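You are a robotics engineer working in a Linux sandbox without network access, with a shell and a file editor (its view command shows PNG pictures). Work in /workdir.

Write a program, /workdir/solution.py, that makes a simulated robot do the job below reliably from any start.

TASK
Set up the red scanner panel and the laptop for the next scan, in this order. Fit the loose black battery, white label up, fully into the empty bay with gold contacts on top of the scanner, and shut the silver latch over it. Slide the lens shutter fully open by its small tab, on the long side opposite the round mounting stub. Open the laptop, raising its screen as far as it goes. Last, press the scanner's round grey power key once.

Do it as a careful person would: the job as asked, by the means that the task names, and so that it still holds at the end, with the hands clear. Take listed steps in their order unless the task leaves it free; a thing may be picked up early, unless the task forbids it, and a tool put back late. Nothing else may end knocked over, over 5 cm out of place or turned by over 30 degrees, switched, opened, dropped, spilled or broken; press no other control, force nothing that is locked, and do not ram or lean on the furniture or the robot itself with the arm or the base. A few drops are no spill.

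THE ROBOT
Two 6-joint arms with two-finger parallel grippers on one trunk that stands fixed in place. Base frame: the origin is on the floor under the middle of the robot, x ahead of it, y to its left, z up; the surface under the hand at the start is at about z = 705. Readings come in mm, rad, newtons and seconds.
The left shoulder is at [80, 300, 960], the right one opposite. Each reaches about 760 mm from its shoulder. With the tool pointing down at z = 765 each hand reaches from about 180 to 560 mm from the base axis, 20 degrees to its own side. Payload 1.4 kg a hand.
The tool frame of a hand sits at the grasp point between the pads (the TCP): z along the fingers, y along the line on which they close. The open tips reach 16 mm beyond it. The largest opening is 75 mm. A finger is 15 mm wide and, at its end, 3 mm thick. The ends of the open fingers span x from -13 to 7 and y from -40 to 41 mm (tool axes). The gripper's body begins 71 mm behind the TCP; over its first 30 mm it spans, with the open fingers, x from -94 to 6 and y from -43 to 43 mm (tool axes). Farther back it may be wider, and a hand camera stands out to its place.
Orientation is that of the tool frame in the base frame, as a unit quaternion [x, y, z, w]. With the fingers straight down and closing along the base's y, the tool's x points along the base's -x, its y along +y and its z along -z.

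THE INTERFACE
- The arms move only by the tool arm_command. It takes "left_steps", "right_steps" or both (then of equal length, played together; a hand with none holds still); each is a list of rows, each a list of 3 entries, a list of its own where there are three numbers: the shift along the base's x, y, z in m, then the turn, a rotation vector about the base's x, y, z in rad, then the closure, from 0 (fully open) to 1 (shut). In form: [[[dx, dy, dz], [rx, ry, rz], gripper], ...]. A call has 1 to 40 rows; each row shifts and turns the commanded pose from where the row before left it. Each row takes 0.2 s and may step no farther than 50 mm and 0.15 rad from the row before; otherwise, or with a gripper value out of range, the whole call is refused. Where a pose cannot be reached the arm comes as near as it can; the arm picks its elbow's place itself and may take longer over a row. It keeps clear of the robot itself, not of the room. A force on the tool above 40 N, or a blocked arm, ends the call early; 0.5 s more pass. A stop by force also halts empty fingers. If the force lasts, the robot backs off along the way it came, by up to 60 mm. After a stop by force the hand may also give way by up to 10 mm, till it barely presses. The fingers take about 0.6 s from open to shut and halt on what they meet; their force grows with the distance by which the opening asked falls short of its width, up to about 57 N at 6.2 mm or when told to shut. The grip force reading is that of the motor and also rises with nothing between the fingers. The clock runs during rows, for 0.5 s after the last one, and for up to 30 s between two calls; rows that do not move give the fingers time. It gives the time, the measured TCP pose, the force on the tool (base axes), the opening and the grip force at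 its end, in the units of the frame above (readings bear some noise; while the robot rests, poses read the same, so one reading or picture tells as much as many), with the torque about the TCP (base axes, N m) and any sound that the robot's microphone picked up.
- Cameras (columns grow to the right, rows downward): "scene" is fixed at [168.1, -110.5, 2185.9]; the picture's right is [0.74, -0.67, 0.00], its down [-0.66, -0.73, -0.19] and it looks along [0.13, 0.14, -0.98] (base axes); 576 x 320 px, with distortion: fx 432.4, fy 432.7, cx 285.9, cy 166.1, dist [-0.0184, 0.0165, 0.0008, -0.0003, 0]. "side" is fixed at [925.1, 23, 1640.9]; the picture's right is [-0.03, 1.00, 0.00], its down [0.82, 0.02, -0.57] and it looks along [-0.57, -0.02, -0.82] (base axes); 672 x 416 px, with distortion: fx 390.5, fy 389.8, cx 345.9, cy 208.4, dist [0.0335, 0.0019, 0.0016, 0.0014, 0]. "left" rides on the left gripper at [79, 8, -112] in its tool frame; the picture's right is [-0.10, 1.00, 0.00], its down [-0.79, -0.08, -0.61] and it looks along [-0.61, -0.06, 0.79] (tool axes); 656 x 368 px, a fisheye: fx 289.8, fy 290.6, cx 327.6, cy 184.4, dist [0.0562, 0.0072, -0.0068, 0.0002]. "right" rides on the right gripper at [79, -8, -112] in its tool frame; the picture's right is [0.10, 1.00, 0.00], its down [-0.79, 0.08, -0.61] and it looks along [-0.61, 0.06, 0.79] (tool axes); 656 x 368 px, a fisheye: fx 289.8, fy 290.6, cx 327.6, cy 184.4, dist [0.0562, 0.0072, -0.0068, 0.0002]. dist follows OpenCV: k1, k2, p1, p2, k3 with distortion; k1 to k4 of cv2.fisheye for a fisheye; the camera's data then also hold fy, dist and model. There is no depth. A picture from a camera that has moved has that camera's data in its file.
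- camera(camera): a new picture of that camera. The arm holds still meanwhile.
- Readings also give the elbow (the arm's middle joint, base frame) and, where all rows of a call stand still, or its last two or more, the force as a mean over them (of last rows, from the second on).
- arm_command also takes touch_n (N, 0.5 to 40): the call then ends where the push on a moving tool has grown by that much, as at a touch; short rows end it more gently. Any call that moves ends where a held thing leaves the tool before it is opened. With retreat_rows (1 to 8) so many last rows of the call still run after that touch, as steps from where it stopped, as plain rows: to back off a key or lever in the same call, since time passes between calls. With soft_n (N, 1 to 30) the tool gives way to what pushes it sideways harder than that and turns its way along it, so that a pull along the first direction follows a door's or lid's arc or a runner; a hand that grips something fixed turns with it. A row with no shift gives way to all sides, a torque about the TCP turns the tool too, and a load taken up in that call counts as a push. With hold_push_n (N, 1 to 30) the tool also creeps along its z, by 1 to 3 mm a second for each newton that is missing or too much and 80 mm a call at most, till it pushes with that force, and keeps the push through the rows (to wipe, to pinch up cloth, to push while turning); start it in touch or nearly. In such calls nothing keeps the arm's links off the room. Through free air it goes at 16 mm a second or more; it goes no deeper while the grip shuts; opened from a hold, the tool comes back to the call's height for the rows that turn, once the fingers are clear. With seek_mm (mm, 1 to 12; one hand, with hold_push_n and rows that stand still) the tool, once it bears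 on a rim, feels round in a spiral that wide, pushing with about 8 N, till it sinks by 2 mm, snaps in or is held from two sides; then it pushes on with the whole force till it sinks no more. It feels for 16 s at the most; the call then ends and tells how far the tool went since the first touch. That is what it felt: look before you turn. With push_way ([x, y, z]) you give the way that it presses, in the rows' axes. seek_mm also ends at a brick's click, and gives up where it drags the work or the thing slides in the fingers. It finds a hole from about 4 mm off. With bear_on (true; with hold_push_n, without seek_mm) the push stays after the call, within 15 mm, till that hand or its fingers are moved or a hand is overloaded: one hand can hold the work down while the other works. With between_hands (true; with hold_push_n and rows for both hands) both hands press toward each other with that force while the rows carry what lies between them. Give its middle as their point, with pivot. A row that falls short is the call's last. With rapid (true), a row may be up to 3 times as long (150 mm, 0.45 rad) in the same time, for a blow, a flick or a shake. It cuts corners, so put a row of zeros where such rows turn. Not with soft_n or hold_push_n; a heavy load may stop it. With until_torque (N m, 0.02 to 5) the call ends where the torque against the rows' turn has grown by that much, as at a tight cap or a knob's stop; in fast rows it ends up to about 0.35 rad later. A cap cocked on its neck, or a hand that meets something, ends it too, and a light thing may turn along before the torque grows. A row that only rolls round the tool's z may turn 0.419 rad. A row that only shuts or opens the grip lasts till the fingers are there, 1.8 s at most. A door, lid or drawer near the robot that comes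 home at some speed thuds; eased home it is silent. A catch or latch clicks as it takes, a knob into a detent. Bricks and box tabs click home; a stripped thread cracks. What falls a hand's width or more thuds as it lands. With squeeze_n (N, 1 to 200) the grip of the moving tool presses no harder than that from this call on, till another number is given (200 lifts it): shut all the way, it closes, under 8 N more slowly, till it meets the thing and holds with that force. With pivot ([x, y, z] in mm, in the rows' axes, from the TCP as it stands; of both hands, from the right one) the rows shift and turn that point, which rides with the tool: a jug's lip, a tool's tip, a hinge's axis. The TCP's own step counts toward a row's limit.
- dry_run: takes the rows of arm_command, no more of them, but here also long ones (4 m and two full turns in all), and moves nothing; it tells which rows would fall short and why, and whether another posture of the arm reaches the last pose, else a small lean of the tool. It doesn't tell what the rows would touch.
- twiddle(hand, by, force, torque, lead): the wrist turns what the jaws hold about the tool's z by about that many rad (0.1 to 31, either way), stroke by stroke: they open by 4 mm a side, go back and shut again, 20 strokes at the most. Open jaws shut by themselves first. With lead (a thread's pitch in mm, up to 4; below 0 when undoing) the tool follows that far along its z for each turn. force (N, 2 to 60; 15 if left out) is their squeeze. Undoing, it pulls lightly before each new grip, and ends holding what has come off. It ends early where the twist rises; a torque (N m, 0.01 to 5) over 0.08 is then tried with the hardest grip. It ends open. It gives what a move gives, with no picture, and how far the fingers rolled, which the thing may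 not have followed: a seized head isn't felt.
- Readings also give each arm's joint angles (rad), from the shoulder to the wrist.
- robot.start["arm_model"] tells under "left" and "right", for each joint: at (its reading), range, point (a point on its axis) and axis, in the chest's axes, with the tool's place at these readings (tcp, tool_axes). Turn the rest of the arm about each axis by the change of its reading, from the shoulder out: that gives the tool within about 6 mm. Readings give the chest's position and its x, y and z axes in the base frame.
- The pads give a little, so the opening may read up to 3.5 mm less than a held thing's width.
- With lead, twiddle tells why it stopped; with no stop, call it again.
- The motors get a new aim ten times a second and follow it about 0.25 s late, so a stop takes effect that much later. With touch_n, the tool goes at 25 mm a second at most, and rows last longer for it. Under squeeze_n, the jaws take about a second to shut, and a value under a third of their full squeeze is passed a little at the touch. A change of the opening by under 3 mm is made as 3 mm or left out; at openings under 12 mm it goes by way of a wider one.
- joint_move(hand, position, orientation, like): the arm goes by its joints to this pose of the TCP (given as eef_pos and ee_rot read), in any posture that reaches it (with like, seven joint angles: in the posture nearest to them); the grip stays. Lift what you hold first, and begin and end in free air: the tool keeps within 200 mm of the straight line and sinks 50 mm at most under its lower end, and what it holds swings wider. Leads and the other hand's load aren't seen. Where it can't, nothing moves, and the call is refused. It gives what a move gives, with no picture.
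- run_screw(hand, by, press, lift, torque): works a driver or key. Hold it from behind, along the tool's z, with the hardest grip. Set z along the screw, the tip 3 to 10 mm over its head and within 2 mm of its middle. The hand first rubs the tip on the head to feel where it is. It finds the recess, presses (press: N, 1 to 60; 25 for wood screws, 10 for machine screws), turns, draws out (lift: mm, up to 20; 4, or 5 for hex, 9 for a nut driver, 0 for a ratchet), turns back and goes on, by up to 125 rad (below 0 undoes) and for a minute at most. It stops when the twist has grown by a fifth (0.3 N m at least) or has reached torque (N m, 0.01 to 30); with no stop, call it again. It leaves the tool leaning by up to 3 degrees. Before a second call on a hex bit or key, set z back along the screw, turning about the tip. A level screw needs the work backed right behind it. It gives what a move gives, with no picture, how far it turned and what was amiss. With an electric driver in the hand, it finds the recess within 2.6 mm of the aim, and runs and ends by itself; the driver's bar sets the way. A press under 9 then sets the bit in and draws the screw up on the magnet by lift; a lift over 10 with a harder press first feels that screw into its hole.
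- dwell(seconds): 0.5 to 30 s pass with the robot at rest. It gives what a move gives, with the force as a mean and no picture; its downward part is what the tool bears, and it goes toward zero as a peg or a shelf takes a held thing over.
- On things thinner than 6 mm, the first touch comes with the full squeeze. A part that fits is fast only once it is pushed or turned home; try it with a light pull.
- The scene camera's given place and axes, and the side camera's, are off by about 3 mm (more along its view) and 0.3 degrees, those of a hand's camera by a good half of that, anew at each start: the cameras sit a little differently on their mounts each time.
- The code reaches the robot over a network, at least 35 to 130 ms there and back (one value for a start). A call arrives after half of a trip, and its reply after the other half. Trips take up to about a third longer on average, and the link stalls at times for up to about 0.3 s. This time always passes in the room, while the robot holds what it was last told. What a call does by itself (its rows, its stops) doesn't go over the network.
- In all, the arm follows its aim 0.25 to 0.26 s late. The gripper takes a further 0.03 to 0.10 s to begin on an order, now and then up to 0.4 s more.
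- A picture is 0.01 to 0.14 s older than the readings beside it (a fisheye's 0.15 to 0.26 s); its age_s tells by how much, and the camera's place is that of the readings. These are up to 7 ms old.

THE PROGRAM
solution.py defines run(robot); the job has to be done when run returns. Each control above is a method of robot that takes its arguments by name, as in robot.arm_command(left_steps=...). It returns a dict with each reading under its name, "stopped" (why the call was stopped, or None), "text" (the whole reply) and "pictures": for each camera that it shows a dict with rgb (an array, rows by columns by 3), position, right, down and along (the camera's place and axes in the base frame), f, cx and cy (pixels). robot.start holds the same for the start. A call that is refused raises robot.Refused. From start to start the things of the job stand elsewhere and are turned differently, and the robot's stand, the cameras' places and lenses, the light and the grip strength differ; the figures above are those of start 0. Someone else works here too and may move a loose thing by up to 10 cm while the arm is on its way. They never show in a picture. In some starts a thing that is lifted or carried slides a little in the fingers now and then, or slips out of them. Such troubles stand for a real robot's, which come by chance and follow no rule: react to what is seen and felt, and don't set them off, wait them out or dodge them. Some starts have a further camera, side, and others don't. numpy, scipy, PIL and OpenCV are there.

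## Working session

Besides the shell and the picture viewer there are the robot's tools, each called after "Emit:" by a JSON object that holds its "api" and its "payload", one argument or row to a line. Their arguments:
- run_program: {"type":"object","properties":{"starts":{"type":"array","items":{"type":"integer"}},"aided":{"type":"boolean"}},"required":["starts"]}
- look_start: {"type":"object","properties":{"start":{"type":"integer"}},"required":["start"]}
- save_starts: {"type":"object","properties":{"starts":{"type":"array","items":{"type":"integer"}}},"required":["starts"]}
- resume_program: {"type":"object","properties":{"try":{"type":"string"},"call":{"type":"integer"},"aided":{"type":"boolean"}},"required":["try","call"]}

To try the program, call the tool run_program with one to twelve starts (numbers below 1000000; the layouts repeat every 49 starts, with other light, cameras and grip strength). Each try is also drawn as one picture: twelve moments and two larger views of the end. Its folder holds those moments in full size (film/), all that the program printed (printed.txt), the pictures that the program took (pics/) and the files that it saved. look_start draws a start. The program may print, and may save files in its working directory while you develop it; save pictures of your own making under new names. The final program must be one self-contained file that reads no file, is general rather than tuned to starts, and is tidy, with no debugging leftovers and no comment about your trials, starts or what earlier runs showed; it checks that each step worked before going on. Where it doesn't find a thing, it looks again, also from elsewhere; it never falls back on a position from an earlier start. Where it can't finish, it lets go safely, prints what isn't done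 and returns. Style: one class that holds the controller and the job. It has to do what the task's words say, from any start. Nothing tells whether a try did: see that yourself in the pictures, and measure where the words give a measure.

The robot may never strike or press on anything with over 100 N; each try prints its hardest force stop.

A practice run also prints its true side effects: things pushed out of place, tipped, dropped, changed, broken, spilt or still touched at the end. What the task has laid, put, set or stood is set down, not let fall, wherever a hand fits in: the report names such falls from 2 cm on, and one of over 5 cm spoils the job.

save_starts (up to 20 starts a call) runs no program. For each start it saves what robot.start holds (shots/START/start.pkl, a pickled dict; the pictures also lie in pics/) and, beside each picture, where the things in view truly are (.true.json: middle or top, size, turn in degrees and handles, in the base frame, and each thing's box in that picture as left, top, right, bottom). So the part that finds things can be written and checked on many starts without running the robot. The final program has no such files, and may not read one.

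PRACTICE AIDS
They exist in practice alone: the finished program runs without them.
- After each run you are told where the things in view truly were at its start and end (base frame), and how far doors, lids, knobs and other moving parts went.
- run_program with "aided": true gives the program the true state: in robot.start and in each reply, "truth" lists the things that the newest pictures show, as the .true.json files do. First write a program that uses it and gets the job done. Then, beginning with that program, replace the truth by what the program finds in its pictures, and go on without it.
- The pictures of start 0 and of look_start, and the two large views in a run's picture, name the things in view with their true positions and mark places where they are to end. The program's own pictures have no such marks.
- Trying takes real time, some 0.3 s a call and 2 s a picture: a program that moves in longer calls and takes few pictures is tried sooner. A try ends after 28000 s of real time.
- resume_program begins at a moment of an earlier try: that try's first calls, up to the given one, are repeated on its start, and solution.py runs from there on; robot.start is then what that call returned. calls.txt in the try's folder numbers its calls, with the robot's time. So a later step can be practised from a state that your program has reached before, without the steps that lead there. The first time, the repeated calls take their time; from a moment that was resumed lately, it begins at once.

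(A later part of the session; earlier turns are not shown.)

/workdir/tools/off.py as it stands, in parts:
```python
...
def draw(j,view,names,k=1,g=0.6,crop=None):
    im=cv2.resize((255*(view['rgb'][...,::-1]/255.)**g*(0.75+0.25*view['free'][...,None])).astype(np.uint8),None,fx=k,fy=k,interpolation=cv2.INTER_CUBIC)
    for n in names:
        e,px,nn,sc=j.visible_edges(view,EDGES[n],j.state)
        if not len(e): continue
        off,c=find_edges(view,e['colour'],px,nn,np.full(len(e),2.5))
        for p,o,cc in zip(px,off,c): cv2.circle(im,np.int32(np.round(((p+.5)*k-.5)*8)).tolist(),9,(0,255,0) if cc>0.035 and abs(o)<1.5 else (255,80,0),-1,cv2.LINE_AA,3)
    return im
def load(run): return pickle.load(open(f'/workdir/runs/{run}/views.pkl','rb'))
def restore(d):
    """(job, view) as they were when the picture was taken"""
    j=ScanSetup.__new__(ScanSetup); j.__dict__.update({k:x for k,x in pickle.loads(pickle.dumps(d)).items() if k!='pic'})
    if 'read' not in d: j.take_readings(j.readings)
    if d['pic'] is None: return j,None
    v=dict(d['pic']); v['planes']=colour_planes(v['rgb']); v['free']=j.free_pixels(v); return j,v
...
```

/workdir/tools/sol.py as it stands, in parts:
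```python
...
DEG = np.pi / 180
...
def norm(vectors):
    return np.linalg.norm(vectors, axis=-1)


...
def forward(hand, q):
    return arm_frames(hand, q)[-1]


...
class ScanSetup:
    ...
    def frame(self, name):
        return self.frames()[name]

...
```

```bash
cd /workdir; tools/lg 028_start125 028_start115 | cut -c1-420 | grep -v "^lid 3[1-5]" | head -24; tools/lg 028_start145 028_start127 028_start132 028_start134 | cut -c1-420
```

```text
/workdir/runs/028_start125; pick right pitch 40 [ 0 -20 28] ;  see 10 right ('scanner',) 0.47 21 False; 
drag scanner right [-105 0] load [-14.3 3 5.9] to [-199.9 86.5 0 0 0 -22.8] t41; 
dragged [-194.1 79 0.4 0.4 -0.2 -23.6]; from home [-194.1 79 0.4 0.4 -0.2 -23.6] t110; pick right pitch 20 [ 0 0 29] ; DONE fit the battery t145; latch 92 t178; DONE shut the latch t178; shutter 31.5 t205; shutter 31.0 t235; shutter 34.5 t260; DONE open the shutter t260; 
lid 30.1 laptop [478.1 268.1 704.7 0 0 2.5] t262; 
stroke right [30 94] [-186 -242 -6.5 17.3 99.6 142.5] t262;  !! right 279.6 the arm was blocked (hand on something outside);  !! right 285.1 the arm was blocked (hand on something outside);  !! right 292.9 the arm was blocked (hand on something outside);  !! right 297.4 the arm was blocked (hand on something outside); 
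lid 30.9 laptop [477.9 268.1 704.9 0 0 2.5] t306; 
stroke right [31 94] [-186 -242 -6.5 17.4 98.6 143.3] t306;  !! right 322.8 the arm was blocked (hand on something outside);  !! right 328.4 the arm was blocked (hand on something outside);  !! right 335.9 the arm was blocked (hand on something outside);  !! right 341.4 the arm was blocked (hand on something outside); 
stroke right [32 95] [-186 -242 -6.5 17.4 96.8 144.7] t348;  !! right 363.6 the arm was blocked (hand on something outside);  !! right 369.0 the arm was blocked (hand on something outside);  !! right 373.5 the arm was blocked (hand on something outside);  !! right 381.0 the arm was blocked (hand on something outside); 
stroke right [33 95] [-186 -242 -6.5 17.5 96.4 145 ] t388;  !! right 403.0 the arm was blocked (hand on something outside);  !! right 408.6 the arm was blocked (hand on something outside);  !! right 415.3 the arm was blocked (hand on something outside);  !! right 419.8 the arm was blocked (hand on something outside); 
stroke right [33 98] [-186 -242 -6.2 -66.6 -7.3 3.1] t427;  !! right 440.4 the arm was blocked (hand on something outside);  !! right 445.9 the arm was blocked (hand on something outside);  !! right 450.4 the arm was blocked (hand on something outside);  !! right 458.4 the arm was blocked (hand on something outside); 
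stroke right [34 98] [-186 -242 -6.2 -66.2 -7.3 3.1] t464;  !! right 478.9 the arm was blocked (hand on something outside);  !! right 485.2 the arm was blocked (hand on something outside);  !! right 493.0 the arm was blocked (hand on something outside);  !! right 497.5 the arm was blocked (hand on something outside); 
stroke right [34 98] [-186 -242 -6.2 -65.9 -7.3 3.1] t503;  !! right 517.3 the arm was blocked (hand on something outside);  !! right 524.8 the arm was blocked (hand on something outside);  !! right 530.4 the arm was blocked (hand on something outside);  !! right 535.9 the arm was blocked (hand on something outside); 
stroke right [34 98] [-186 -242 -6.2 -65.5 -7.3 3.1] t541;  !! right 557.1 the arm was blocked (hand on something outside);  !! right 561.6 the arm was blocked (hand on something outside);  !! right 566.2 the arm was blocked (hand on something outside);  !! right 570.7 the arm was blocked (hand on something outside); 
stroke right [35 99] [-186 -242 -6.2 -65.3 -7.3 3.1] t576;  !! right 591.9 the arm was blocked (hand on something outside);  !! right 597.5 the arm was blocked (hand on something outside);  !! right 603.0 the arm was blocked (hand on something outside);  !! right 607.6 the arm was blocked (hand on something outside); 
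drag scanner right [-132.8 7.9] load [14.7 -1.8 0 ] to [214.8 1.4 0 0 0 14.8] t610; 
Mishap: the right arm finds no free way; 
drag scanner right [-132.8 7.9] load [14.7 -1.8 0 ] to [214.8 1.4 0 0 0 14.8] t619; 
Mishap: the right arm finds no free way; 
drag scanner right [-132.8 7.9] load [14.7 -1.8 0 ] to [214.8 1.4 0 0 0 14.8] t619; 
dragged [195 32.4 0.7 0.4 -0 26 ]; from home [-4.4 30.6 -0.4 0.3 0.1 2.5] t676; 
Mishap: no hand can get a view; 
Mishap: no hand can get a view; 
Mishap: no hand can get a view; 

/workdir/runs/028_start145; pick right pitch 30 [ 0 -10 29] ;  see 10 right ('scanner',) 0.57 32 False;  see 11 right ('battery',) 0.44 15 False; 
drag scanner right [141.6 11] load [13.2 -4.8 5.6] to [118.4 -74.5 0 0 0 -24.3] t44; 
dragged [ 1.126e+02 -6.390e+01 8.000e-01 1.000e-01 -1.000e-01 -2.540e+01]; from home [ 1.126e+02 -6.390e+01 8.000e-01 1.000e-01 -1; pick right pitch 0 [ 0 0 28] ;  see 16 right ('battery',) 0.72 26 False; pick right pitch 10 [ 0 0 29] ; pick right pitch 30 [ 0 0 29] ; DONE fit the battery t167; latch 90 t203; DONE shut the latch t203; 
Mishap: the right hand has met something; shutter 34.0 t252; DONE open the shutter t252; 
lid 29.9 laptop [479.7 268.3 707.2 -0 0 2.4] t257; 
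stroke right [30 94] [-186 -242 -6.5 17.1 99.9 142.4] t257; 
lid 92.0 laptop [479.1 269.2 707.1 0 0 2.4] t306; 
stroke left [ 92 133] [-124 -242 -5.3 -18.6 -35 -172.6] t306; 
lid 128.8 laptop [479.2 270.1 707 0 0 2.4] t355; DONE open the laptop t355; display 72 [0.16 0.18 0.47] t376; DONE press the power key t376; 
drag scanner right [ 139.2 85] load [-11 2.7 0 ] to [-99.4 -12.1 0 0 0 41.9] t376;  !! right 409.0 F 40 N; 
dragged [-1.129e+02 -1.740e+01 -8.000e-01 1.000e-01 -0.000e+00 3.320e+01]; from home [ 2.3 -30.4 -0.8 -0.3 0 7.8] t431; 
drag scanner left [ 36.1 -173.6] load [-3.5 13.9 0 ] to [-5.7 26.7 0 0 0 -4.1] t431;  !! left 456.2 the arm was blocked (hand on something outside);  !! left 463.8 the arm was blocked (hand on something outside); 
dragged [-0.3 9.7 0 -0.2 -0.2 -0.1]; from home [ 0.6 -20.8 -0.8 -0.5 -0.1 7.7] t478; shutter 35.0 t481; 
All is done.; 

/workdir/runs/028_start127; pick right pitch -30 [ 0 0 28] ;  see 9 right ('scanner',) 0.00 0 False; 
Mishap: the battery slipped out of the fingers;  detect right battery False; pick right pitch -30 [ 0 0 28] ;  see 16 right ('scanner',) 0.00 0 False;  see 17 right ('scanner',) 0.00 0 False; 
drag scanner left [142.4 11] load [13.2 -4.8 5.6] to [ 91.9 -51.2 0 0 0 -18.3] t63;  see 20 left ('scanner',) 0.00 0 False; 
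dragged [ 91.5 -43.5 0.1 0.3 -0.2 -19.3]; from home [ 91.5 -43.5 0.1 0.3 -0.2 -19.3] t106; pick right pitch 10 [ 0 0 29] ;  see 27 right ('battery',) 0.61 20 False; pick right pitch 30 [ 0 0 29] ; DONE fit the battery t172; latch 92 t202; DONE shut the latch t202; shutter 36.0 t238; DONE open the shutter t238;  see 43 side ('laptop',) 1.00 17 False; 
lid 29.9 laptop [484.5 269.2 705.2 -0 -0 2.1] t248; 
stroke right [30 94] [-186 -242 -6.5 16.7 99.9 142.5] t248;  see 45 side ('laptop',) 1.00 17 False; 
lid 92.4 laptop [483 270 704.8 0 -0 2.1] t293; 
stroke left [ 92 133] [-124 -242 -5.3 -18.2 -34.5 -172.8] t293; 
lid 128.3 laptop [481.7 269.2 704.6 0 -0 2.2] t334; DONE open the laptop t334; display 72 [0.11 0.12 0.25] t355; DONE press the power key t355; 
drag scanner right [ 139.2 90] load [-11 2.7 0 ] to [-78.5 -3.1 0 0 0 32.6] t355; 
dragged [-84.7 -6.5 -0.3 -0.1 -0.2 25.9]; from home [ 9.1 -20.2 -0.5 -0.5 -0.1 6.7] t392; shutter 35.0 t395; 
All is done.; 

/workdir/runs/028_start132; pick right pitch -10 [ 0 0 29] ;  see 11 right ('battery',) 0.56 20 False; 
drag scanner right [141.6 11] load [ 6 -10.3 4.8] to [ 12 -134.3 0 0 0 -49.8] t45; 
dragged [ 1.890e+01 -1.318e+02 7.000e-01 -1.000e-01 -3.000e-01 -4.960e+01]; from home [ 1.890e+01 -1.318e+02 7.000e-01 -1.000e-01 ; pick right pitch 20 [ 0 0 29] ;  see 19 right ('battery',) 0.64 21 False; DONE fit the battery t159; latch 90 t191; DONE shut the latch t191; shutter 36.0 t217; DONE open the shutter t217; 
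lid 30.2 laptop [386.6 262.6 705.6 0 -0 2.6] t220; 
stroke right [30 99] [-124 -242 -6.3 -69.7 -7.1 3.3] t220; 
lid 98.4 laptop [386.7 262.1 705.7 0 -0 2.3] t272; 
stroke left [ 98 133] [-124 -242 -5.1 -18.2 -25.3 -173.7] t272; 
lid 129.8 laptop [386.6 262.3 705.5 0 -0 2.4] t316; DONE open the laptop t316; display 66 [0.09 0.13 0.23] t341; DONE press the power key t341; 
drag scanner right [136.6 85] load [-11 2.7 0 ] to [-78.5 -3.1 0 0 0 32.6] t341; 
dragged [-84.9 -1 -0.5 -0.1 -0.1 27.7]; from home [-36.3 -68.1 0.7 0.1 0.1 -21.8] t382; 
drag scanner left [ 77.1 -174.3] load [ 3 11.8 0 ] to [ 2.2 72.2 0 0 0 24.4] t382;  !! left 405.4 F 40 N;  !! left 415.2 F 40 N; 
dragged [ 7.5 74.4 0.7 -0.1 -0.5 19.9]; from home [-1.5 -1.7 1.2 -0 -0.4 -1.8] t438; shutter 35.5 t449; 
All is done.; 

/workdir/runs/028_start134; pick right pitch -30 [ 0 0 28] ;  see 9 right ('scanner',) 0.00 0 False;  see 10 right ('scanner',) 0.00 0 False; DONE fit the battery t53; latch 92 t88; DONE shut the latch t88; shutter 34.5 t116; DONE open the shutter t116; 
lid 30.1 laptop [377.1 269.2 705.1 -0 0 2.6] t121; 
stroke right [30 89] [ -62 -242 -6.5 17.3 99.6 142.5] t121; 
lid 87.5 laptop [376.8 269.6 705.2 -0 -0 2.5] t163; 
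stroke left [ 88 133] [ -62 -210 -5.5 -19 -41.9 -171.5] t163; 
lid 129.2 laptop [379.2 270 705.1 -0 0 2.4] t211; DONE open the laptop t211; display 72 [-0 0.02 0.24] t229; display 71 [0 0 0.01] t231; display 72 [-0 0.01 0.19] t245; display 72 [0 0 0.01] t247; display 72 [0.11 0.13 0.27] t259; DONE press the power key t259; 
All is done.; 
```

```bash
cd /workdir; tools/pr 028_start125 140 | grep -A16 "^stroke" | head -18;  tools/py <<'E'
np.set_printoptions(suppress=True,linewidth=170)
C=pickle.load(open('/workdir/runs/028_start125/calls.pkl','rb'))
for c in C:
    if 270<c[1]<300: print(c[0],c[1],'lag',np.round((c[2]-c[3])/DEG,1),np.round(c[3]/DEG,1),np.round(norm((forward(c[0],c[2])-forward(c[0],c[3]))[:3,3])),c[4],c[5])
E
awk '$2>270 && $2<300' runs/028_start125/calls.txt | awk '{printf "%s ", $2}'
```

```text
stroke right [30. 94.] [-186.  -242.    -6.5   17.3   99.6  142.5] t262
push 5/3 of 270 5.1 N soft 6.6 w 0.0 r t274 err [ 0.7 -1.3  0.9] [ 0.5 -0.3  0.1] F [-1.0, -4.9, -1.8] w 0.0 38.5
push 5/15 of 270 4.8 N soft 6.8 w 0.0 r t275 err [0.5 1.2 0.2] [-1.   1.  -0.5] F [-0.4, -6.7, -6.5] w 0.0 38.3
push 7/8 of 270 7.8 N soft 6.8 w 0.0 r t277 err [ 0.5  0.8 -0.2] [-0.8  0.8 -0.4] F [0.6, -7.6, -8.4] w 0.0 38.7
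push 7/11 of 270 7.9 N soft 6.8 w 0.0 r t278 err [ 0.6  0.9 -0.4] [-0.9  0.7 -0.5] F [0.0, -8.3, -5.1] w 0.0 38.3
  !! right 279.6 stopped in row 2 (right hand): the arm was blocked (hand on something outside); the commanded pose is now the measured one 
push 0/10 of 270 10.0 N soft 7.2 w 0.0 r t280 err [ 0.5  2.4 -3.6] [-2.7  1.5 -0.8] F [-0.2, 0.1, 0.9] w 0.0 38.3
  !! right 285.1 stopped in row 2 (right hand): the arm was blocked (hand on something outside); the commanded pose is now the measured one 
push 0/3 of 270 8.0 N soft 7.2 w 0.0 r t285 err [ 2.5  2.6 -3.3] [-2.2  0.9 -1.3] F [0.8, -0.2, -0.5] w 0.0 38.7
push 8/3 of 270 6.4 N soft 6.8 w 0.0 r t289 err [ 2.   0.9 -0.9] [-0.3 -0.1 -0.9] F [0.2, -4.0, -4.8] w 0.0 37.9
push 8/22 of 270 5.7 N soft 6.9 w 0.0 r t290 err [ 1.9  2.4 -0.9] [-1.2  1.  -0.8] F [-0.5, -7.6, -8.4] w 0.0 38.0
  !! right 292.9 stopped in row 1 (right hand): the arm was blocked (hand on something outside); the commanded pose is now the measured one 
push 0/11 of 270 9.2 N soft 7.2 w 0.0 r t293 err [ 2.1  5.4 -3.3] [-2.4  1.1 -1.3] F [0.7, -1.2, -0.3] w 0.0 38.8
  !! right 297.4 stopped in row 2 (right hand): the arm was blocked (hand on something outside); the commanded pose is now the measured one 
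push 0/3 of 270 7.4 N soft 7.2 w 0.0 r t297 err [ 3.6  5.3 -2.3] [-2.1  0.8 -1.6] F [0.2, -0.5, 0.4] w 0.0 38.4
  see 39 scene ('laptop',) 1.00 31 True
  see 39 side ('laptop',) 1.00 35 True
--
right 271.0 lag [ 0.2 -0.5 -0.5  0.4  0.2  0.4] [ 46.8  49.6 116.3 -66.   56.7  87.8] 7.0 [-0.3, -0.7, -3.1] [0.04, -0.11, 0.06]
right 274.0 lag [ 1.1 -2.  -1.8 -4.2 -0.5  1.3] [ 47.   49.1 116.1 -65.9  56.8  88. ] 44.0 [-1.0, -4.9, -1.8] [-0.15, -0.04, 0.01]
right 275.2 lag [ 1.2 -2.4 -2.2 -4.2 -0.3  1.3] [ 47.4  48.2 115.8 -62.7  57.8  88.1] 52.0 [-0.4, -6.7, -6.5] [0.04, -0.04, 0.05]
right 277.0 lag [ 1.3 -2.3 -2.4 -8.8 -1.7  1.8] [ 47.5  48.1 115.7 -62.8  57.8  88.1] 67.0 [0.6, -7.6, -8.4] [-0.09, -0.01, 0.03]
right 278.1 lag [ 1.5 -2.7 -2.6 -7.9 -1.2  2. ] [ 47.5  48.1 115.7 -62.7  57.9  88. ] 70.0 [0.0, -8.3, -5.1] [-0.21, 0.04, -0.09]
right 279.6 lag [0. 0. 0. 0. 0. 0.] [ 47.4  48.3 115.8 -60.9  58.3  87.4] 0.0 [-0.2, 0.1, 0.9] [-0.12, 0.06, -0.01]
right 285.1 lag [0. 0. 0. 0. 0. 0.] [ 47.4  48.6 115.8 -61.9  58.8  87.3] 0.0 [0.8, -0.2, -0.5] [-0.14, 0.04, -0.08]
right 289.3 lag [ 0.8 -1.9 -1.5 -7.5 -2.6  1.6] [ 47.5  48.5 115.7 -64.1  58.4  87.9] 54.0 [0.2, -4.0, -4.8] [-0.28, 0.09, -0.13]
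right 290.5 lag [ 1.5 -3.5 -2.2 -4.7 -0.7  1.3] [ 47.6  48.  115.2 -61.8  58.4  88.2] 64.0 [-0.5, -7.6, -8.4] [-0.11, -0.1, -0.03]
right 292.9 lag [0. 0. 0. 0. 0. 0.] [ 47.7  48.7 115.3 -61.3  59.1  87.5] 0.0 [0.7, -1.2, -0.3] [-0.18, -0.02, -0.05]
right 297.4 lag [0. 0. 0. 0. 0. 0.] [ 47.6  48.7 115.3 -61.7  59.4  87.5] 0.0 [0.2, -0.5, 0.4] [-0.08, 0.0, -0.05]
right 298.3 lag [ 0.  -0.   0.   0.8 -0.  -0.1] [ 47.6  48.7 115.3 -62.5  59.4  87.6] 3.0 [-0.3, 0.7, -0.6] [-0.13, -0.01, -0.07]
right 299.8 lag [-0.2  1.   0.3  1.3  0.5 -0.6] [ 46.1  52.4 116.9 -68.8  57.2  87.5] 16.0 [0.0, -1.3, 2.8] [-0.02, -0.05, -0.05]
271.0 272.0 273.0 274.0 275.2 276.2 277.0 278.1 279.6 280.6 281.6 282.6 283.6 285.1 286.1 287.3 288.3 289.3 290.5 291.6 292.9 293.9 294.9 295.9 297.4 298.3 298.4 298.5 299.8 
```

```bash
cd /workdir; tools/pr 028_start134 140 | sed -n '/DONE open the laptop/,$p' | head -40; tools/pr 028_start125 140 | sed -n '/DONE shut the latch/,/DONE open the shutter/p' | head -36
```

```text
DONE open the laptop t211
  see 35 right ('scanner',) 1.00 69 True
  see 36 right ('scanner',) 1.00 50 True
key r t224 err [ 1.  -0.5 10.8] [ 0.2  0.1 -0.3] F [0.2, -0.6, 1.5] w 0.0 40.2
  HEARD 226.1 click
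key r t226 err [-6.8 -2.   9.1] [-1.5  2.   0.1] F [2.0, 0.8, -4.2] w 0.0 40.7
  see 37 right ('scanner',) 0.99 98 True
display 72 [-0.    0.02  0.24] t229
  see 38 right ('scanner',) 0.96 95 True
display 71 [0.   0.   0.01] t231
  see 39 right ('scanner',) 1.00 70 True
  see 40 right ('scanner',) 1.00 50 True
key r t239 err [ 0.3 -0.6  7.2] [-0.2 -0.   0. ] F [0.0, 0.2, -1.3] w 0.0 40.3
  HEARD 241.5 click
key r t242 err [-7.6 -2.9 10.9] [-0.8  2.4  0.1] F [-0.8, -0.6, -3.3] w 0.0 40.7
  see 41 right ('scanner',) 1.00 100 True
display 72 [-0.    0.01  0.19] t245
  see 42 right ('scanner',) 0.97 97 True
display 72 [0.   0.   0.01] t247
  see 43 right ('scanner',) 1.00 69 True
  see 44 right ('scanner',) 1.00 49 True
key r t254 err [ 0.1  0.5 10.6] [-0.1  0.2  0.3] F [-9.1, -3.6, 1.8] w 0.0 39.9
  HEARD 255.9 click
key r t256 err [-4.3 -2.1 12.7] [-1.   2.  -0.3] F [-4.3, -0.7, -2.0] w 0.0 40.3
  see 45 right ('scanner',) 1.00 103 True
display 72 [0.11 0.13 0.27] t259
DONE press the power key t259
All is done.
DONE shut the latch t178
  see 26 right ('scanner',) 0.97 37 True
  see 27 right ('scanner',) 0.91 31 True
push 2/3 of 42 0.0 N soft 3.6 w 0.0 r t187 err [0.7 0.2 0.5] [ 0.1 -0.3 -0.1] F [-7.2, -1.1, 3.1] w 0.0 38.4
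push 3/6 of 42 0.3 N soft 3.6 w 0.0 r t188 err [ 0.4 -0.1  0.6] [ 0.1  0.2 -0.4] F [-9.0, -0.8, 2.4] w 0.0 38.7
push 9/6 of 42 2.6 N soft 3.6 w 0.1 r t189 err [0.2 0.  1.7] [ 0.2 -0.5  0.1] F [3.8, -2.4, -1.8] w 0.0 38.5
push 22/21 of 42 1.8 N soft 3.6 w 0.3 r t190 err [-0.3 -0.1  0.6] [ 0.  -0.6  0.1] F [-16.0, -1.7, 5.0] w 0.0 38.6
push 32/32 of 42 1.5 N soft 3.6 w 0.3 r t192 err [0.3 0.4 0.8] [ 0.1 -0.4 -0. ] F [1.8, -1.8, 1.2] w 0.0 38.3
push 35/35 of 42 1.5 N soft 3.6 w 0.4 r t193 err [ 0.  -0.2  0.2] [ 0.1 -0.2 -0.2] F [-12.0, -1.9, 3.6] w 0.0 38.5
push 37/38 of 42 1.5 N soft 3.6 w 0.4 r t194 err [0.3 0.  0. ] [ 0.1 -0.3 -0.1] F [-13.5, -2.0, 4.7] w 0.0 39.0
push 38/40 of 42 1.8 N soft 3.6 w 0.4 r t195 err [ 0.3 -0.4  0.3] [ 0.2 -0.1 -0.2] F [-6.4, -2.7, 2.6] w 0.0 38.8
push 39/41 of 42 3.8 N soft 3.6 w 0.4 r t196 err [ 0.5 -0.1  1.1] [ 0.3  0.4 -0.2] F [2.2, -6.6, 0.7] w 0.0 38.5
push 40/42 of 42 5.9 N soft 3.6 w 0.5 r t197 err [ 0.  -0.5  1.1] [ 0.4  0.5 -0.2] F [5.0, -6.8, 0.6] w 0.0 38.6
  see 28 right ('scanner',) 0.82 62 True
shutter 31.5 t205
  see 29 right ('scanner',) 1.00 34 True
  see 30 right ('scanner',) 0.68 23 True
push 1/3 of 14 0.0 N soft 3.6 w 0.0 r t220 err [-3.   0.6 -7.9] [ 0.2  0.8 -0.2] F [7.5, -1.9, -2.0] w 0.0 38.5
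push 9/4 of 14 2.1 N soft 3.6 w -0.7 r t222 err [-0.8  0.1  5.7] [ 0.6 -0.7  0.4] F [-9.6, -0.9, 0.9] w 0.0 39.0
push 9/12 of 14 0.7 N soft 3.6 w -0.2 r t224 err [0.8 0.2 0.5] [ 0.8  0.6 -0.2] F [11.9, -7.0, 1.2] w 0.0 39.0
push 10/12 of 14 3.0 N soft 3.6 w -0.1 r t225 err [-0.1  0.4 -0.8] [ 0.6  0.4 -0.1] F [-11.5, -2.8, 2.2] w 0.0 38.3
push 11/13 of 14 5.1 N soft 3.6 w -0.2 r t226 err [-0.2  0.3 -0.4] [ 0.7  0.4 -0.2] F [1.2, -5.7, 0.5] w 0.0 38.4
push 12/14 of 14 6.0 N soft 3.5 w -0.2 r t227 err [-0.3 -0.1 -0.3] [ 1.1  0.5 -0.2] F [7.9, -7.9, -1.1] w 0.0 38.7
  see 31 right ('scanner',) 0.82 63 True
shutter 31.0 t235
  see 32 right ('scanner',) 1.00 34 True
  see 33 right ('scanner',) 0.88 28 True
push 3/3 of 14 0.0 N soft 3.6 w 0.0 r t246 err [-0.8 -0.  -1.3] [-0.   0.5 -0.1] F [-13.3, -0.7, 4.1] w 0.0 38.2
push 6/6 of 14 0.0 N soft 3.6 w -0.1 r t247 err [ 1.  -0.6  0.4] [-0.1  0.3 -0.1] F [-8.6, -0.3, 2.3] w 0.0 38.3
push 7/9 of 14 0.0 N soft 3.6 w -0.1 r t248 err [ 1.7 -0.3  0.1] [-0.1  0.5 -0.2] F [-3.5, -1.9, 1.4] w 0.0 38.7
push 10/10 of 14 2.1 N soft 3.6 w -0.1 r t249 err [ 1.5  0.1 -0.7] [ 0.4  0.4 -0.1] F [6.9, -2.1, -0.3] w 0.0 38.5
push 11/13 of 14 2.1 N soft 3.6 w -0.1 r t250 err [ 0.9 -0.5 -0.9] [ 0.3  0.6 -0.2] F [-10.6, -3.9, 2.2] w 0.0 38.0
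push 12/14 of 14 4.1 N soft 3.6 w -0.2 r t251 err [ 0.3 -0.4 -0.8] [ 0.9  1.  -0.4] F [-9.6, -5.9, 3.0] w 0.0 38.5
push 12/14 of 14 6.0 N soft 3.6 w -0.3 r t252 err [0.5 0.2 0.1] [ 0.8  0.9 -0.4] F [0.6, -6.8, -0.2] w 0.0 38.5
  see 34 right ('scanner',) 0.82 63 True
shutter 34.5 t260
```

```bash
cd /workdir; for r in 145 127 132; do tools/pr 028_start$r 140 | sed -n '/DONE open the laptop/,$p' | grep "^key\|HEARD"; done; tools/py <<'E'
ims=[]
V=load('028_start134')
for k in (36,37,38,39,41,45):
    j,v=restore(V[k]); im=draw(j,v,[],1,0.7); cv2.putText(im,'%d t%d'%(k,j.readings['t']),(10,30),0,1,(0,255,255),2); ims.append(im); print(k, np.round(Rotation.from_matrix(j.frame('scanner')[:3,:3]).as_euler('ZYX',degrees=True),1), np.round(j.frame('scanner')[:3,3],1))
cv2.imwrite('/workdir/v/a.png',np.vstack([np.hstack(ims[i:i+3]) for i in (0,3)]))
np.set_printoptions(suppress=True,linewidth=170)
C=pickle.load(open('/workdir/runs/028_start134/calls.pkl','rb'))
for c in C:
    if 222<c[1]<229: print(c[0],c[1],'lag',np.round((c[2]-c[3])/DEG,1),np.round(c[3]/DEG,1),np.round(forward(c[0],c[2])[:3,3]),np.round(forward(c[0],c[3])[:3,3]),c[4])
E
```

```text
key l t365 err [-0.  -0.3  9. ] [ 0.2 -0.   0.3] F [-6.6, 1.5, 1.2] w 0.0 38.9
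  HEARD 367.5 click
key l t368 err [-1.9  2.2 18.6] [ 0.1  1.3 -0.3] F [-1.4, 0.5, -3.3] w 0.0 38.5
key r t349 err [-1.8 -1.2  4.7] [-0.1  0.8 -0.2] F [-7.8, -3.7, 1.4] w 0.0 29.1
  HEARD 351.2 click
key r t351 err [-3.6 -3.7 10.5] [-1.4  1.8  0. ] F [-2.2, -1.3, -4.5] w 0.0 28.9
key l t331 err [ 0.6 -0.3  9.4] [-0.1 -0.   0.1] F [4.9, -3.1, -0.9] w 0.0 40.9
  HEARD 333.1 click
key l t333 err [-5.6  3.2 18.8] [ 1.4  1.9 -0.4] F [7.2, -4.1, -0.5] w 0.0 40.9
36 [161.7  -1.8  -1.3] [ 601.3 -152.8  703.8]
37 [161.7  -1.8  -1.4] [ 601.2 -152.6  703.7]
38 [161.6  -1.5  -1.1] [ 601.8 -153.7  703.9]
39 [161.6  -1.7  -1.1] [ 601.1 -152.9  704.1]
41 [161.5  -1.7  -1.2] [ 601.4 -153.   703.9]
45 [161.4  -1.6  -1.1] [ 601.  -153.1  704.2]
right 222.6 lag [ 0.2  0.9 -1.1  0.8  0.3  0.6] [ 22.   66.1  50.9  23.8  76.9 -90.1] [674. -55. 813.] [676. -56. 819.] [-7.4, -4.3, 0.4]
right 223.9 lag [ 0.3  0.8  0.  -0.1  0.3  0.3] [ 22.1  66.9  52.7  20.8  76.9 -89.5] [672. -54. 796.] [675. -56. 805.] [0.2, -0.6, 1.5]
right 226.1 lag [ 0.1 -1.7 -0.8  0.8 -0.2  0.1] [ 22.4  66.7  52.1  24.2  77.4 -90.2] [672. -53. 826.] [668. -57. 803.] [2.0, 0.8, -4.2]
right 227.5 lag [-0.1 -0.6 -1.5  1.3 -0.2  0.5] [ 22.   62.4  50.9  26.2  76.3 -89.7] [678. -55. 867.] [675. -55. 853.] [-0.5, 0.6, -1.0]
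```

View /workdir/v/a.png

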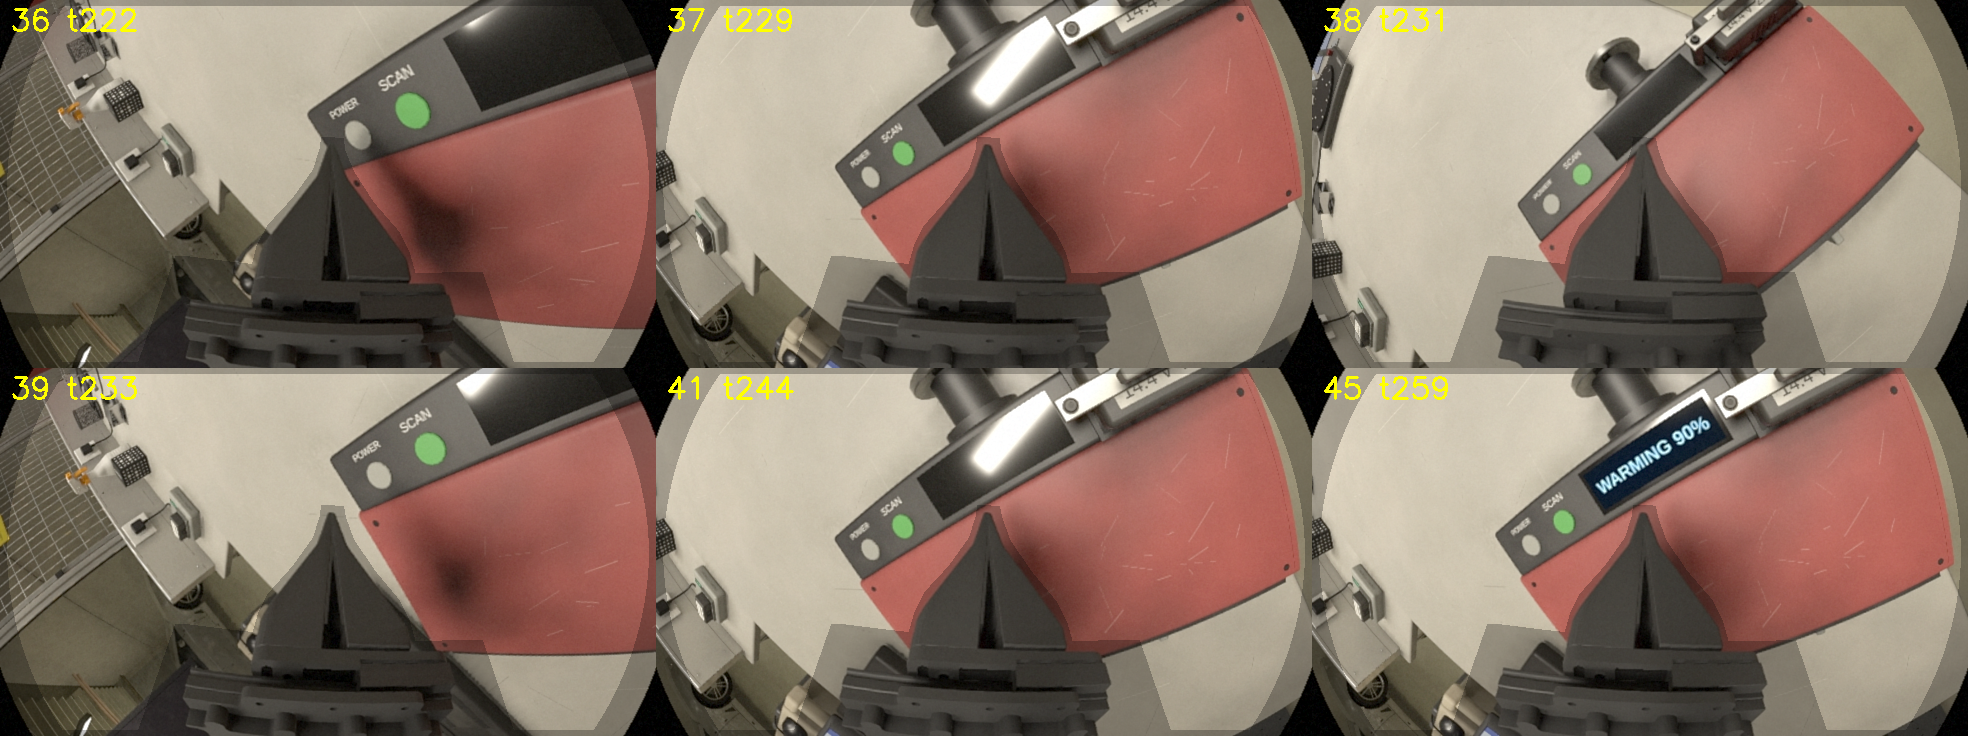

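```bash
cd /workdir && wc -l src/*.py && cat src/40_motion.py
```

```text
  327 src/10_geometry.py
  187 src/20_vision.py
  295 src/30_filter.py
  236 src/40_motion.py
  107 src/50_find.py
  233 src/60_battery.py
  123 src/70_controls.py
   85 src/75_laptop.py
  149 src/80_drag.py
   51 src/90_job.py
 1793 total

    # ----------------------------------------------------------------------- planning

    def clearance(self, hand, q, width, touch=(), moved=None):
        """The least gap between the arm at the joint angles q and all else; its tips may meet the parts in touch."""
        frames = {**self.frames(), **(moved or {})}
        arm, fingers, tips = arm_frames(hand, q), finger_balls(width), len(TIP_BALLS)
        if self.holder == hand and 'battery' not in (moved or {}):
            load = carry(inverse(frames[hand]) @ frames.pop('battery'),
                         np.column_stack(grid((-12, 12), np.linspace(-35, 35, 6), (7, 23))))
            fingers, tips = np.vstack([np.column_stack([load, np.full(len(load), 7)]), fingers]), tips + len(load)
        balls, links = np.vstack([fingers + [0, 0, 0, 1], HAND_BALLS + [0, 0, 0, 5]]), link_centres(arm)
        centres = np.concatenate([carry(arm[-1], balls[:, :3]), links[..., 2:, :]], -2)
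        radii = np.concatenate([balls[:, 3], LINK_RADII[2:] + 8])
        gap = (norm(centres[..., len(balls) - 1, None, :] - links[..., :9, :]) - LINK_RADII[:9]).min(-1) - 12
        for part, name, low, high in PARTS:
            if name in frames:
                first = tips if part in touch else 0
                distance = box_distance(carry(inverse(frames[name]), centres[..., first:, :]), low, high)
                spare = 8 * (name in RIDERS['laptop'] and not {'lid', 'base'} & set(touch))
                gap = np.minimum(gap, (distance - radii[first:]).min(-1) - spare)
        other = arm_frames(OTHER[hand], PARK if moved is not None else self.joints(OTHER[hand]))
        for centre, radius in [*zip(link_centres(other), LINK_RADII)][1::2] + [(carry(other[-1], [-10, 0, -75]), 105)]:
            gap = np.minimum(gap, norm(centres[..., len(fingers):, :] - centre).min(-1) - 45 - radius)
        return gap

    def room_around(self, name, places):
        """The least gap between a thing, at each of the places, and all other things."""
        frames, riders = self.frames(), self.riders(name)
        rims = [carry(inverse(frames[name]) @ frames[frame], box_rim(low, high))
                for _, frame, low, high in PARTS if frame in riders]
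        points = carry(places, np.vstack(rims))
        return np.min([box_distance(carry(inverse(frames[frame]), points), low, high).min(-1)
                       for part, frame, low, high in PARTS
                       if frame in frames and frame not in riders and part != 'table'], 0)

    def joint_room(self, hand, q):
        """How far the joints are from their ends and the elbow from full stretch."""
        read = q - self.state[SLOT[hand]]
        room = np.minimum(np.minimum(read, q) - LOWER, UPPER - np.maximum(read, q))
        room[..., 2] = np.minimum(room[..., 2], 0.6 * (read[..., 2] - ELBOW_BEND - 0.2))
        return np.nan_to_num(room.min(-1), nan=-1)

    def rate(self, hand, paths, width, touch=(), moved=None, margin=0.0, loads=None):
        """A score for each path of tool poses, the other arm parked; -inf if it fails.

        It counts the joints' room, the clearance and how far the arm gives under the loads on its way.
        """
        q = backward(hand, paths)
        room, score = self.joint_room(hand, q).min(-1), np.full(len(paths), -np.inf)
        rows, give = np.flatnonzero(room > 0.05), np.zeros(len(paths))
        if loads is not None:
            loads = np.broadcast_to(loads, q.shape[:2] + (3,))[rows]
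            give[rows] = (softness(hand, q[rows], unit(loads)) * norm(loads)).max(-1)
            rows = rows[give[rows] < MOST_GIVE - 30]
        for part in np.array_split(rows, len(rows) // 300 + 1) if len(rows) else ():
            gap = self.clearance(hand, q[part], width, touch, moved or {}).min(-1) - margin
            score[part] = np.where(gap > 0, 30 * np.minimum(room[part], 0.3) + np.minimum(gap, 12), -np.inf)
        return score - give / 6

    def best_path(self, paths, cost, width, hands=SIDE, **limits):
        """The hand and the index of the best of the paths, or (None, None)."""
        scores = {hand: self.rate(hand, paths, width, **limits) - cost for hand in hands}
        hand = max(scores, key=lambda h: scores[h].max() + 2 * self.is_out(h))
        return (hand, int(scores[hand].argmax())) if np.isfinite(scores[hand].max()) else (None, None)

    def is_out(self, hand):
        return np.abs(self.read_joints(hand) - PARK).max() > 0.2

    def route(self, hand, goal):
        """Joint angles that lead clear of everything from the arm's present ones to the goal."""
        ends, width = np.array([self.joints(hand), goal]), self.width(hand)
        poses, gaps = forward(hand, ends), self.clearance(hand, ends, width)
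        nodes = [ends, [PARK]] + [backward(hand, shift(z=up) @ poses @ shift(z=-back))
                                  for up, back in zip(*grid((0, 35, 80, 150), (0, 50, 120))) if up or back]
        blend = self.random.uniform(0, 1, (60, 1))
        nodes.append(ends[0] * blend + ends[1] * (1 - blend) + self.random.normal(-0.1, 0.4, (60, 6)))
        nodes = np.vstack(nodes)
        usable = self.joint_room(hand, nodes) > 0.03
        usable[usable] = self.clearance(hand, nodes[usable], width) > 10
        nodes = np.vstack([ends, nodes[2:][usable[2:]]])
        length = norm((nodes[:, None] - nodes) * JOINT_LEVER) + 10
        proven = set()
        while True:
            before = dijkstra(length, indices=1, return_predecessors=True)[1]
            if before[0] < 0:
                return None
            chain = [0]
            while chain[-1] != 1:
                chain.append(before[chain[-1]])
            for a, b in set(zip(chain, chain[1:])) - proven:
                q = np.linspace(nodes[a], nodes[b], int(length[a, b] / 12) + 3)
                away = norm(forward(hand, q)[:, None, :3, 3] - poses[:, :3, 3])
                wanted = np.minimum(np.minimum(gaps - 2.5 + 0.2 * np.maximum(away - 25, 0), 18).min(1), 18)
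                if (self.clearance(hand, q, width) < wanted).any():
                    length[a, b] = length[b, a] = 0
                    break
                proven.add((a, b))
            else:
                return nodes[chain[1:]]

    # ------------------------------------------------------------------------- moving

    def play(self, hand, path, pace=40.0, still=1, then=None, rows_a_call=40, **options):
        """Commands the arm through the joint angles, pace mm a row, and then quickly to the angles then.

        False if it was stopped or fell short.
        """
        q = spaced(hand, np.vstack([self.aim[hand], path]), pace)
        q = np.vstack([q] + [q[-1]] * still + ([] if then is None else [spaced(hand, np.array([q[-1], then]), 45)[1:]]))
        poses = forward(hand, q)
        rows = [[((b - a)[:3, 3] / 1000).tolist(), rotation_between(a, b).tolist(), self.closure[hand]]
                for a, b in zip(poses, poses[1:])]
        for first in range(0, len(rows), rows_a_call):
            self.take_readings(self.robot.arm_command(**{hand + '_steps': rows[first:first + rows_a_call]}, **options))
            for aim in q[first + 1:first + 1 + rows_a_call]:
                self.trail[hand] = np.clip(self.trail[hand] + aim - self.aim[hand], -SLACK, SLACK)
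                self.aim[hand] = aim
            short = self.readings['stopped'] or 'out of reach' in self.readings['text']
            if short:
                self.aim[hand], self.trail[hand] = self.read_joints(hand), np.zeros(6)
            if self.holder == hand and self.width(hand) < 25:
                self.place('battery', self.frame('battery'), [30] * 3 + [0.5] * 3)
                self.battery_known = False
                raise RuntimeError('the battery slipped out of the fingers')
            if short:
                return False
        return True

    def grip(self, hand, width, **options):
        """Opens or shuts the fingers to the width."""
        self.closure[hand] = float(np.clip(1 - width / OPEN, 0, 1))
        self.play(hand, [self.aim[hand]], still=3, **options)

    def wanted_joints(self, hand, poses):
        """The joint readings at which the tool is truly at the poses."""
        q = backward(hand, poses) - self.arm_error(hand)
        if np.isnan(q).any():
            raise RuntimeError('a pose is out of reach')
        return q

    def aims(self, hand, poses, start=None, ahead=0.0):
        """The aims that take the tool along straight lines through the poses.

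        The aim moves on by as much as the tool has to from where it is (or from start), and by the joint
        angles ahead, so sag and pressure are kept; a joint that turns back is first led through its slack.
        """
        corners, path = [self.tool(hand) if start is None else start, *poses], []
        for a, b in zip(corners, corners[1:]):
            for share in np.linspace(0, 1, int(norm((b - a)[:3, 3]) / 15) + 2)[1:]:
                path.append(a + (b - a) * share)
                path[-1][:3, :3] = Rotation.from_rotvec(share * rotation_between(a, b)).as_matrix() @ a[:3, :3]
        aims, trail = [self.aim[hand]], self.trail[hand]
        for step in np.diff(self.wanted_joints(hand, np.array([corners[0], *path])), axis=0) + ahead / len(path):
            slack = np.clip(trail + 3 * step, -SLACK, SLACK) - trail
            aims, trail = aims + [aims[-1] + slack, aims[-1] + slack + step], trail + slack
        return aims[1:]

    def move(self, hand, *poses, pace=20.0, **options):
        return self.play(hand, self.aims(hand, poses), pace, **options)

    def give(self, hand, force):
        """By how much the joints give under a force at the fingertips."""
        return tip_slopes(hand, self.joints(hand)) @ force / STIFFNESS

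    def push(self, hand, poses, ways, limit, load=0.0, beyond=0, level=False):
        """Takes the tool along the poses, and beyond, against a load in the given ways of limit newtons at most.

        The aim runs ahead by what the joints give under the load. That is raised till the thing moves, and
        the steps grow while it does; while it sticks, the calls are short. With level, the tips are also held
        to the height of their path.
        """
        lengths = np.concatenate([[0], np.cumsum(norm(np.diff((poses @ TIP)[:, :3, 3], axis=0)))])
        course = interp1d(lengths, np.hstack([backward(hand, poses), ways]), axis=0, fill_value='extrapolate')
        fine = course(np.arange(lengths[-1] + beyond))
        poses, ways, last = forward(hand, fine[:, :6]), fine[:, 6:], len(fine) - 1
        self.move(hand, poses[0], pace=8)
        start, ahead, reached, step, weight, stops, stuck = self.tool(hand), np.zeros(6), 0, 3, 0.0, 0, True
        for _ in range(60):
            goal, give = min(reached + step, last), self.give(hand, load * ways[reached] - weight * UP)
            moved = self.play(hand, self.aims(hand, [poses[goal]], start, give - ahead), 8 if load < 11 or stuck else 3,
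                              still=int(not stuck), rows_a_call=2 if stuck else 40)
            start, ahead, before = poses[goal], give, reached
            errors = ((self.tool(hand) - poses) @ TIP)[:, :3, 3]
            reached = norm(errors).argmin()
            soft, soft_up = softness(hand, self.joints(hand), np.array([ways[reached], UP]))
            most, stuck, stops = min(limit, MOST_GIVE / soft), reached - before < 2, stops + (not moved)
            self.note('push %d/%d of %d %.1f N soft %.1f w %.1f' % (reached, goal, last, load, soft, weight), False, hand, poses[reached])
            if reached >= last - 1 or moved and stuck and load > most - 0.5 or stops > 3:
                return
            if moved:
                load = np.clip(load + min((goal - reached) / soft + 1.5 * stuck, 5, 25 / soft), 0, most)
                step = np.clip(min(2 * (reached - before), last - 10 - reached), 3, 14)
                weight = np.clip(weight + 0.6 * level * errors[reached, 2] / soft_up, -5, 5)
            else:
                start, ahead, load, step = self.tool(hand), np.zeros(6), 0.8 * load, 3

    def relax(self, hand):
        """Takes the pressure off: the aim goes to where the arm is."""
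        self.play(hand, [self.read_joints(hand)], 15, still=0)
        self.trail[hand] = np.zeros(6)

    def miss(self, hand, pose):
        """How far the tool's tip and its turn, taken at 60 mm, are from the pose."""
        tool = self.tool(hand)
        return max(norm(((tool - pose) @ TIP)[:3, 3]), 60 * norm(rotation_between(tool, pose)))

    def settle(self, hand, pose, within=1.0, tries=4, pace=15.0):
        """Moves the tool through free air to the pose, and again while it misses that."""
        for _ in range(tries):
            missed = self.miss(hand, pose)
            if missed > within:
                self.move(hand, pose, pace=pace)
                if self.miss(hand, pose) > max(12, 0.5 * missed):
                    raise RuntimeError(f'the {hand} hand has met something')

    def travel(self, hand, goal, width=None):
        """Takes the hand through free air to a pose or to joint angles; the other hand makes room first."""
        if np.ndim(goal) == 2:
            self.park(OTHER[hand])
            goal = backward(hand, goal)
        if width is not None and width < self.width(hand) - 3:
            self.grip(hand, width)
        for _ in range(3):
            route = self.route(hand, goal)
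            if route is not None and self.play(hand, route - self.arm_error(hand), 40):
                if self.holder != hand:
                    self.aim[hand] = self.read_joints(hand) + self.trail[hand]
                if width is not None and width > self.width(hand) + 3:
                    self.grip(hand, width)
                return
        raise RuntimeError(f'the {hand} arm finds no free way')

    def park(self, hand):
        if self.is_out(hand):
            self.travel(hand, PARK + self.arm_error(hand))
```

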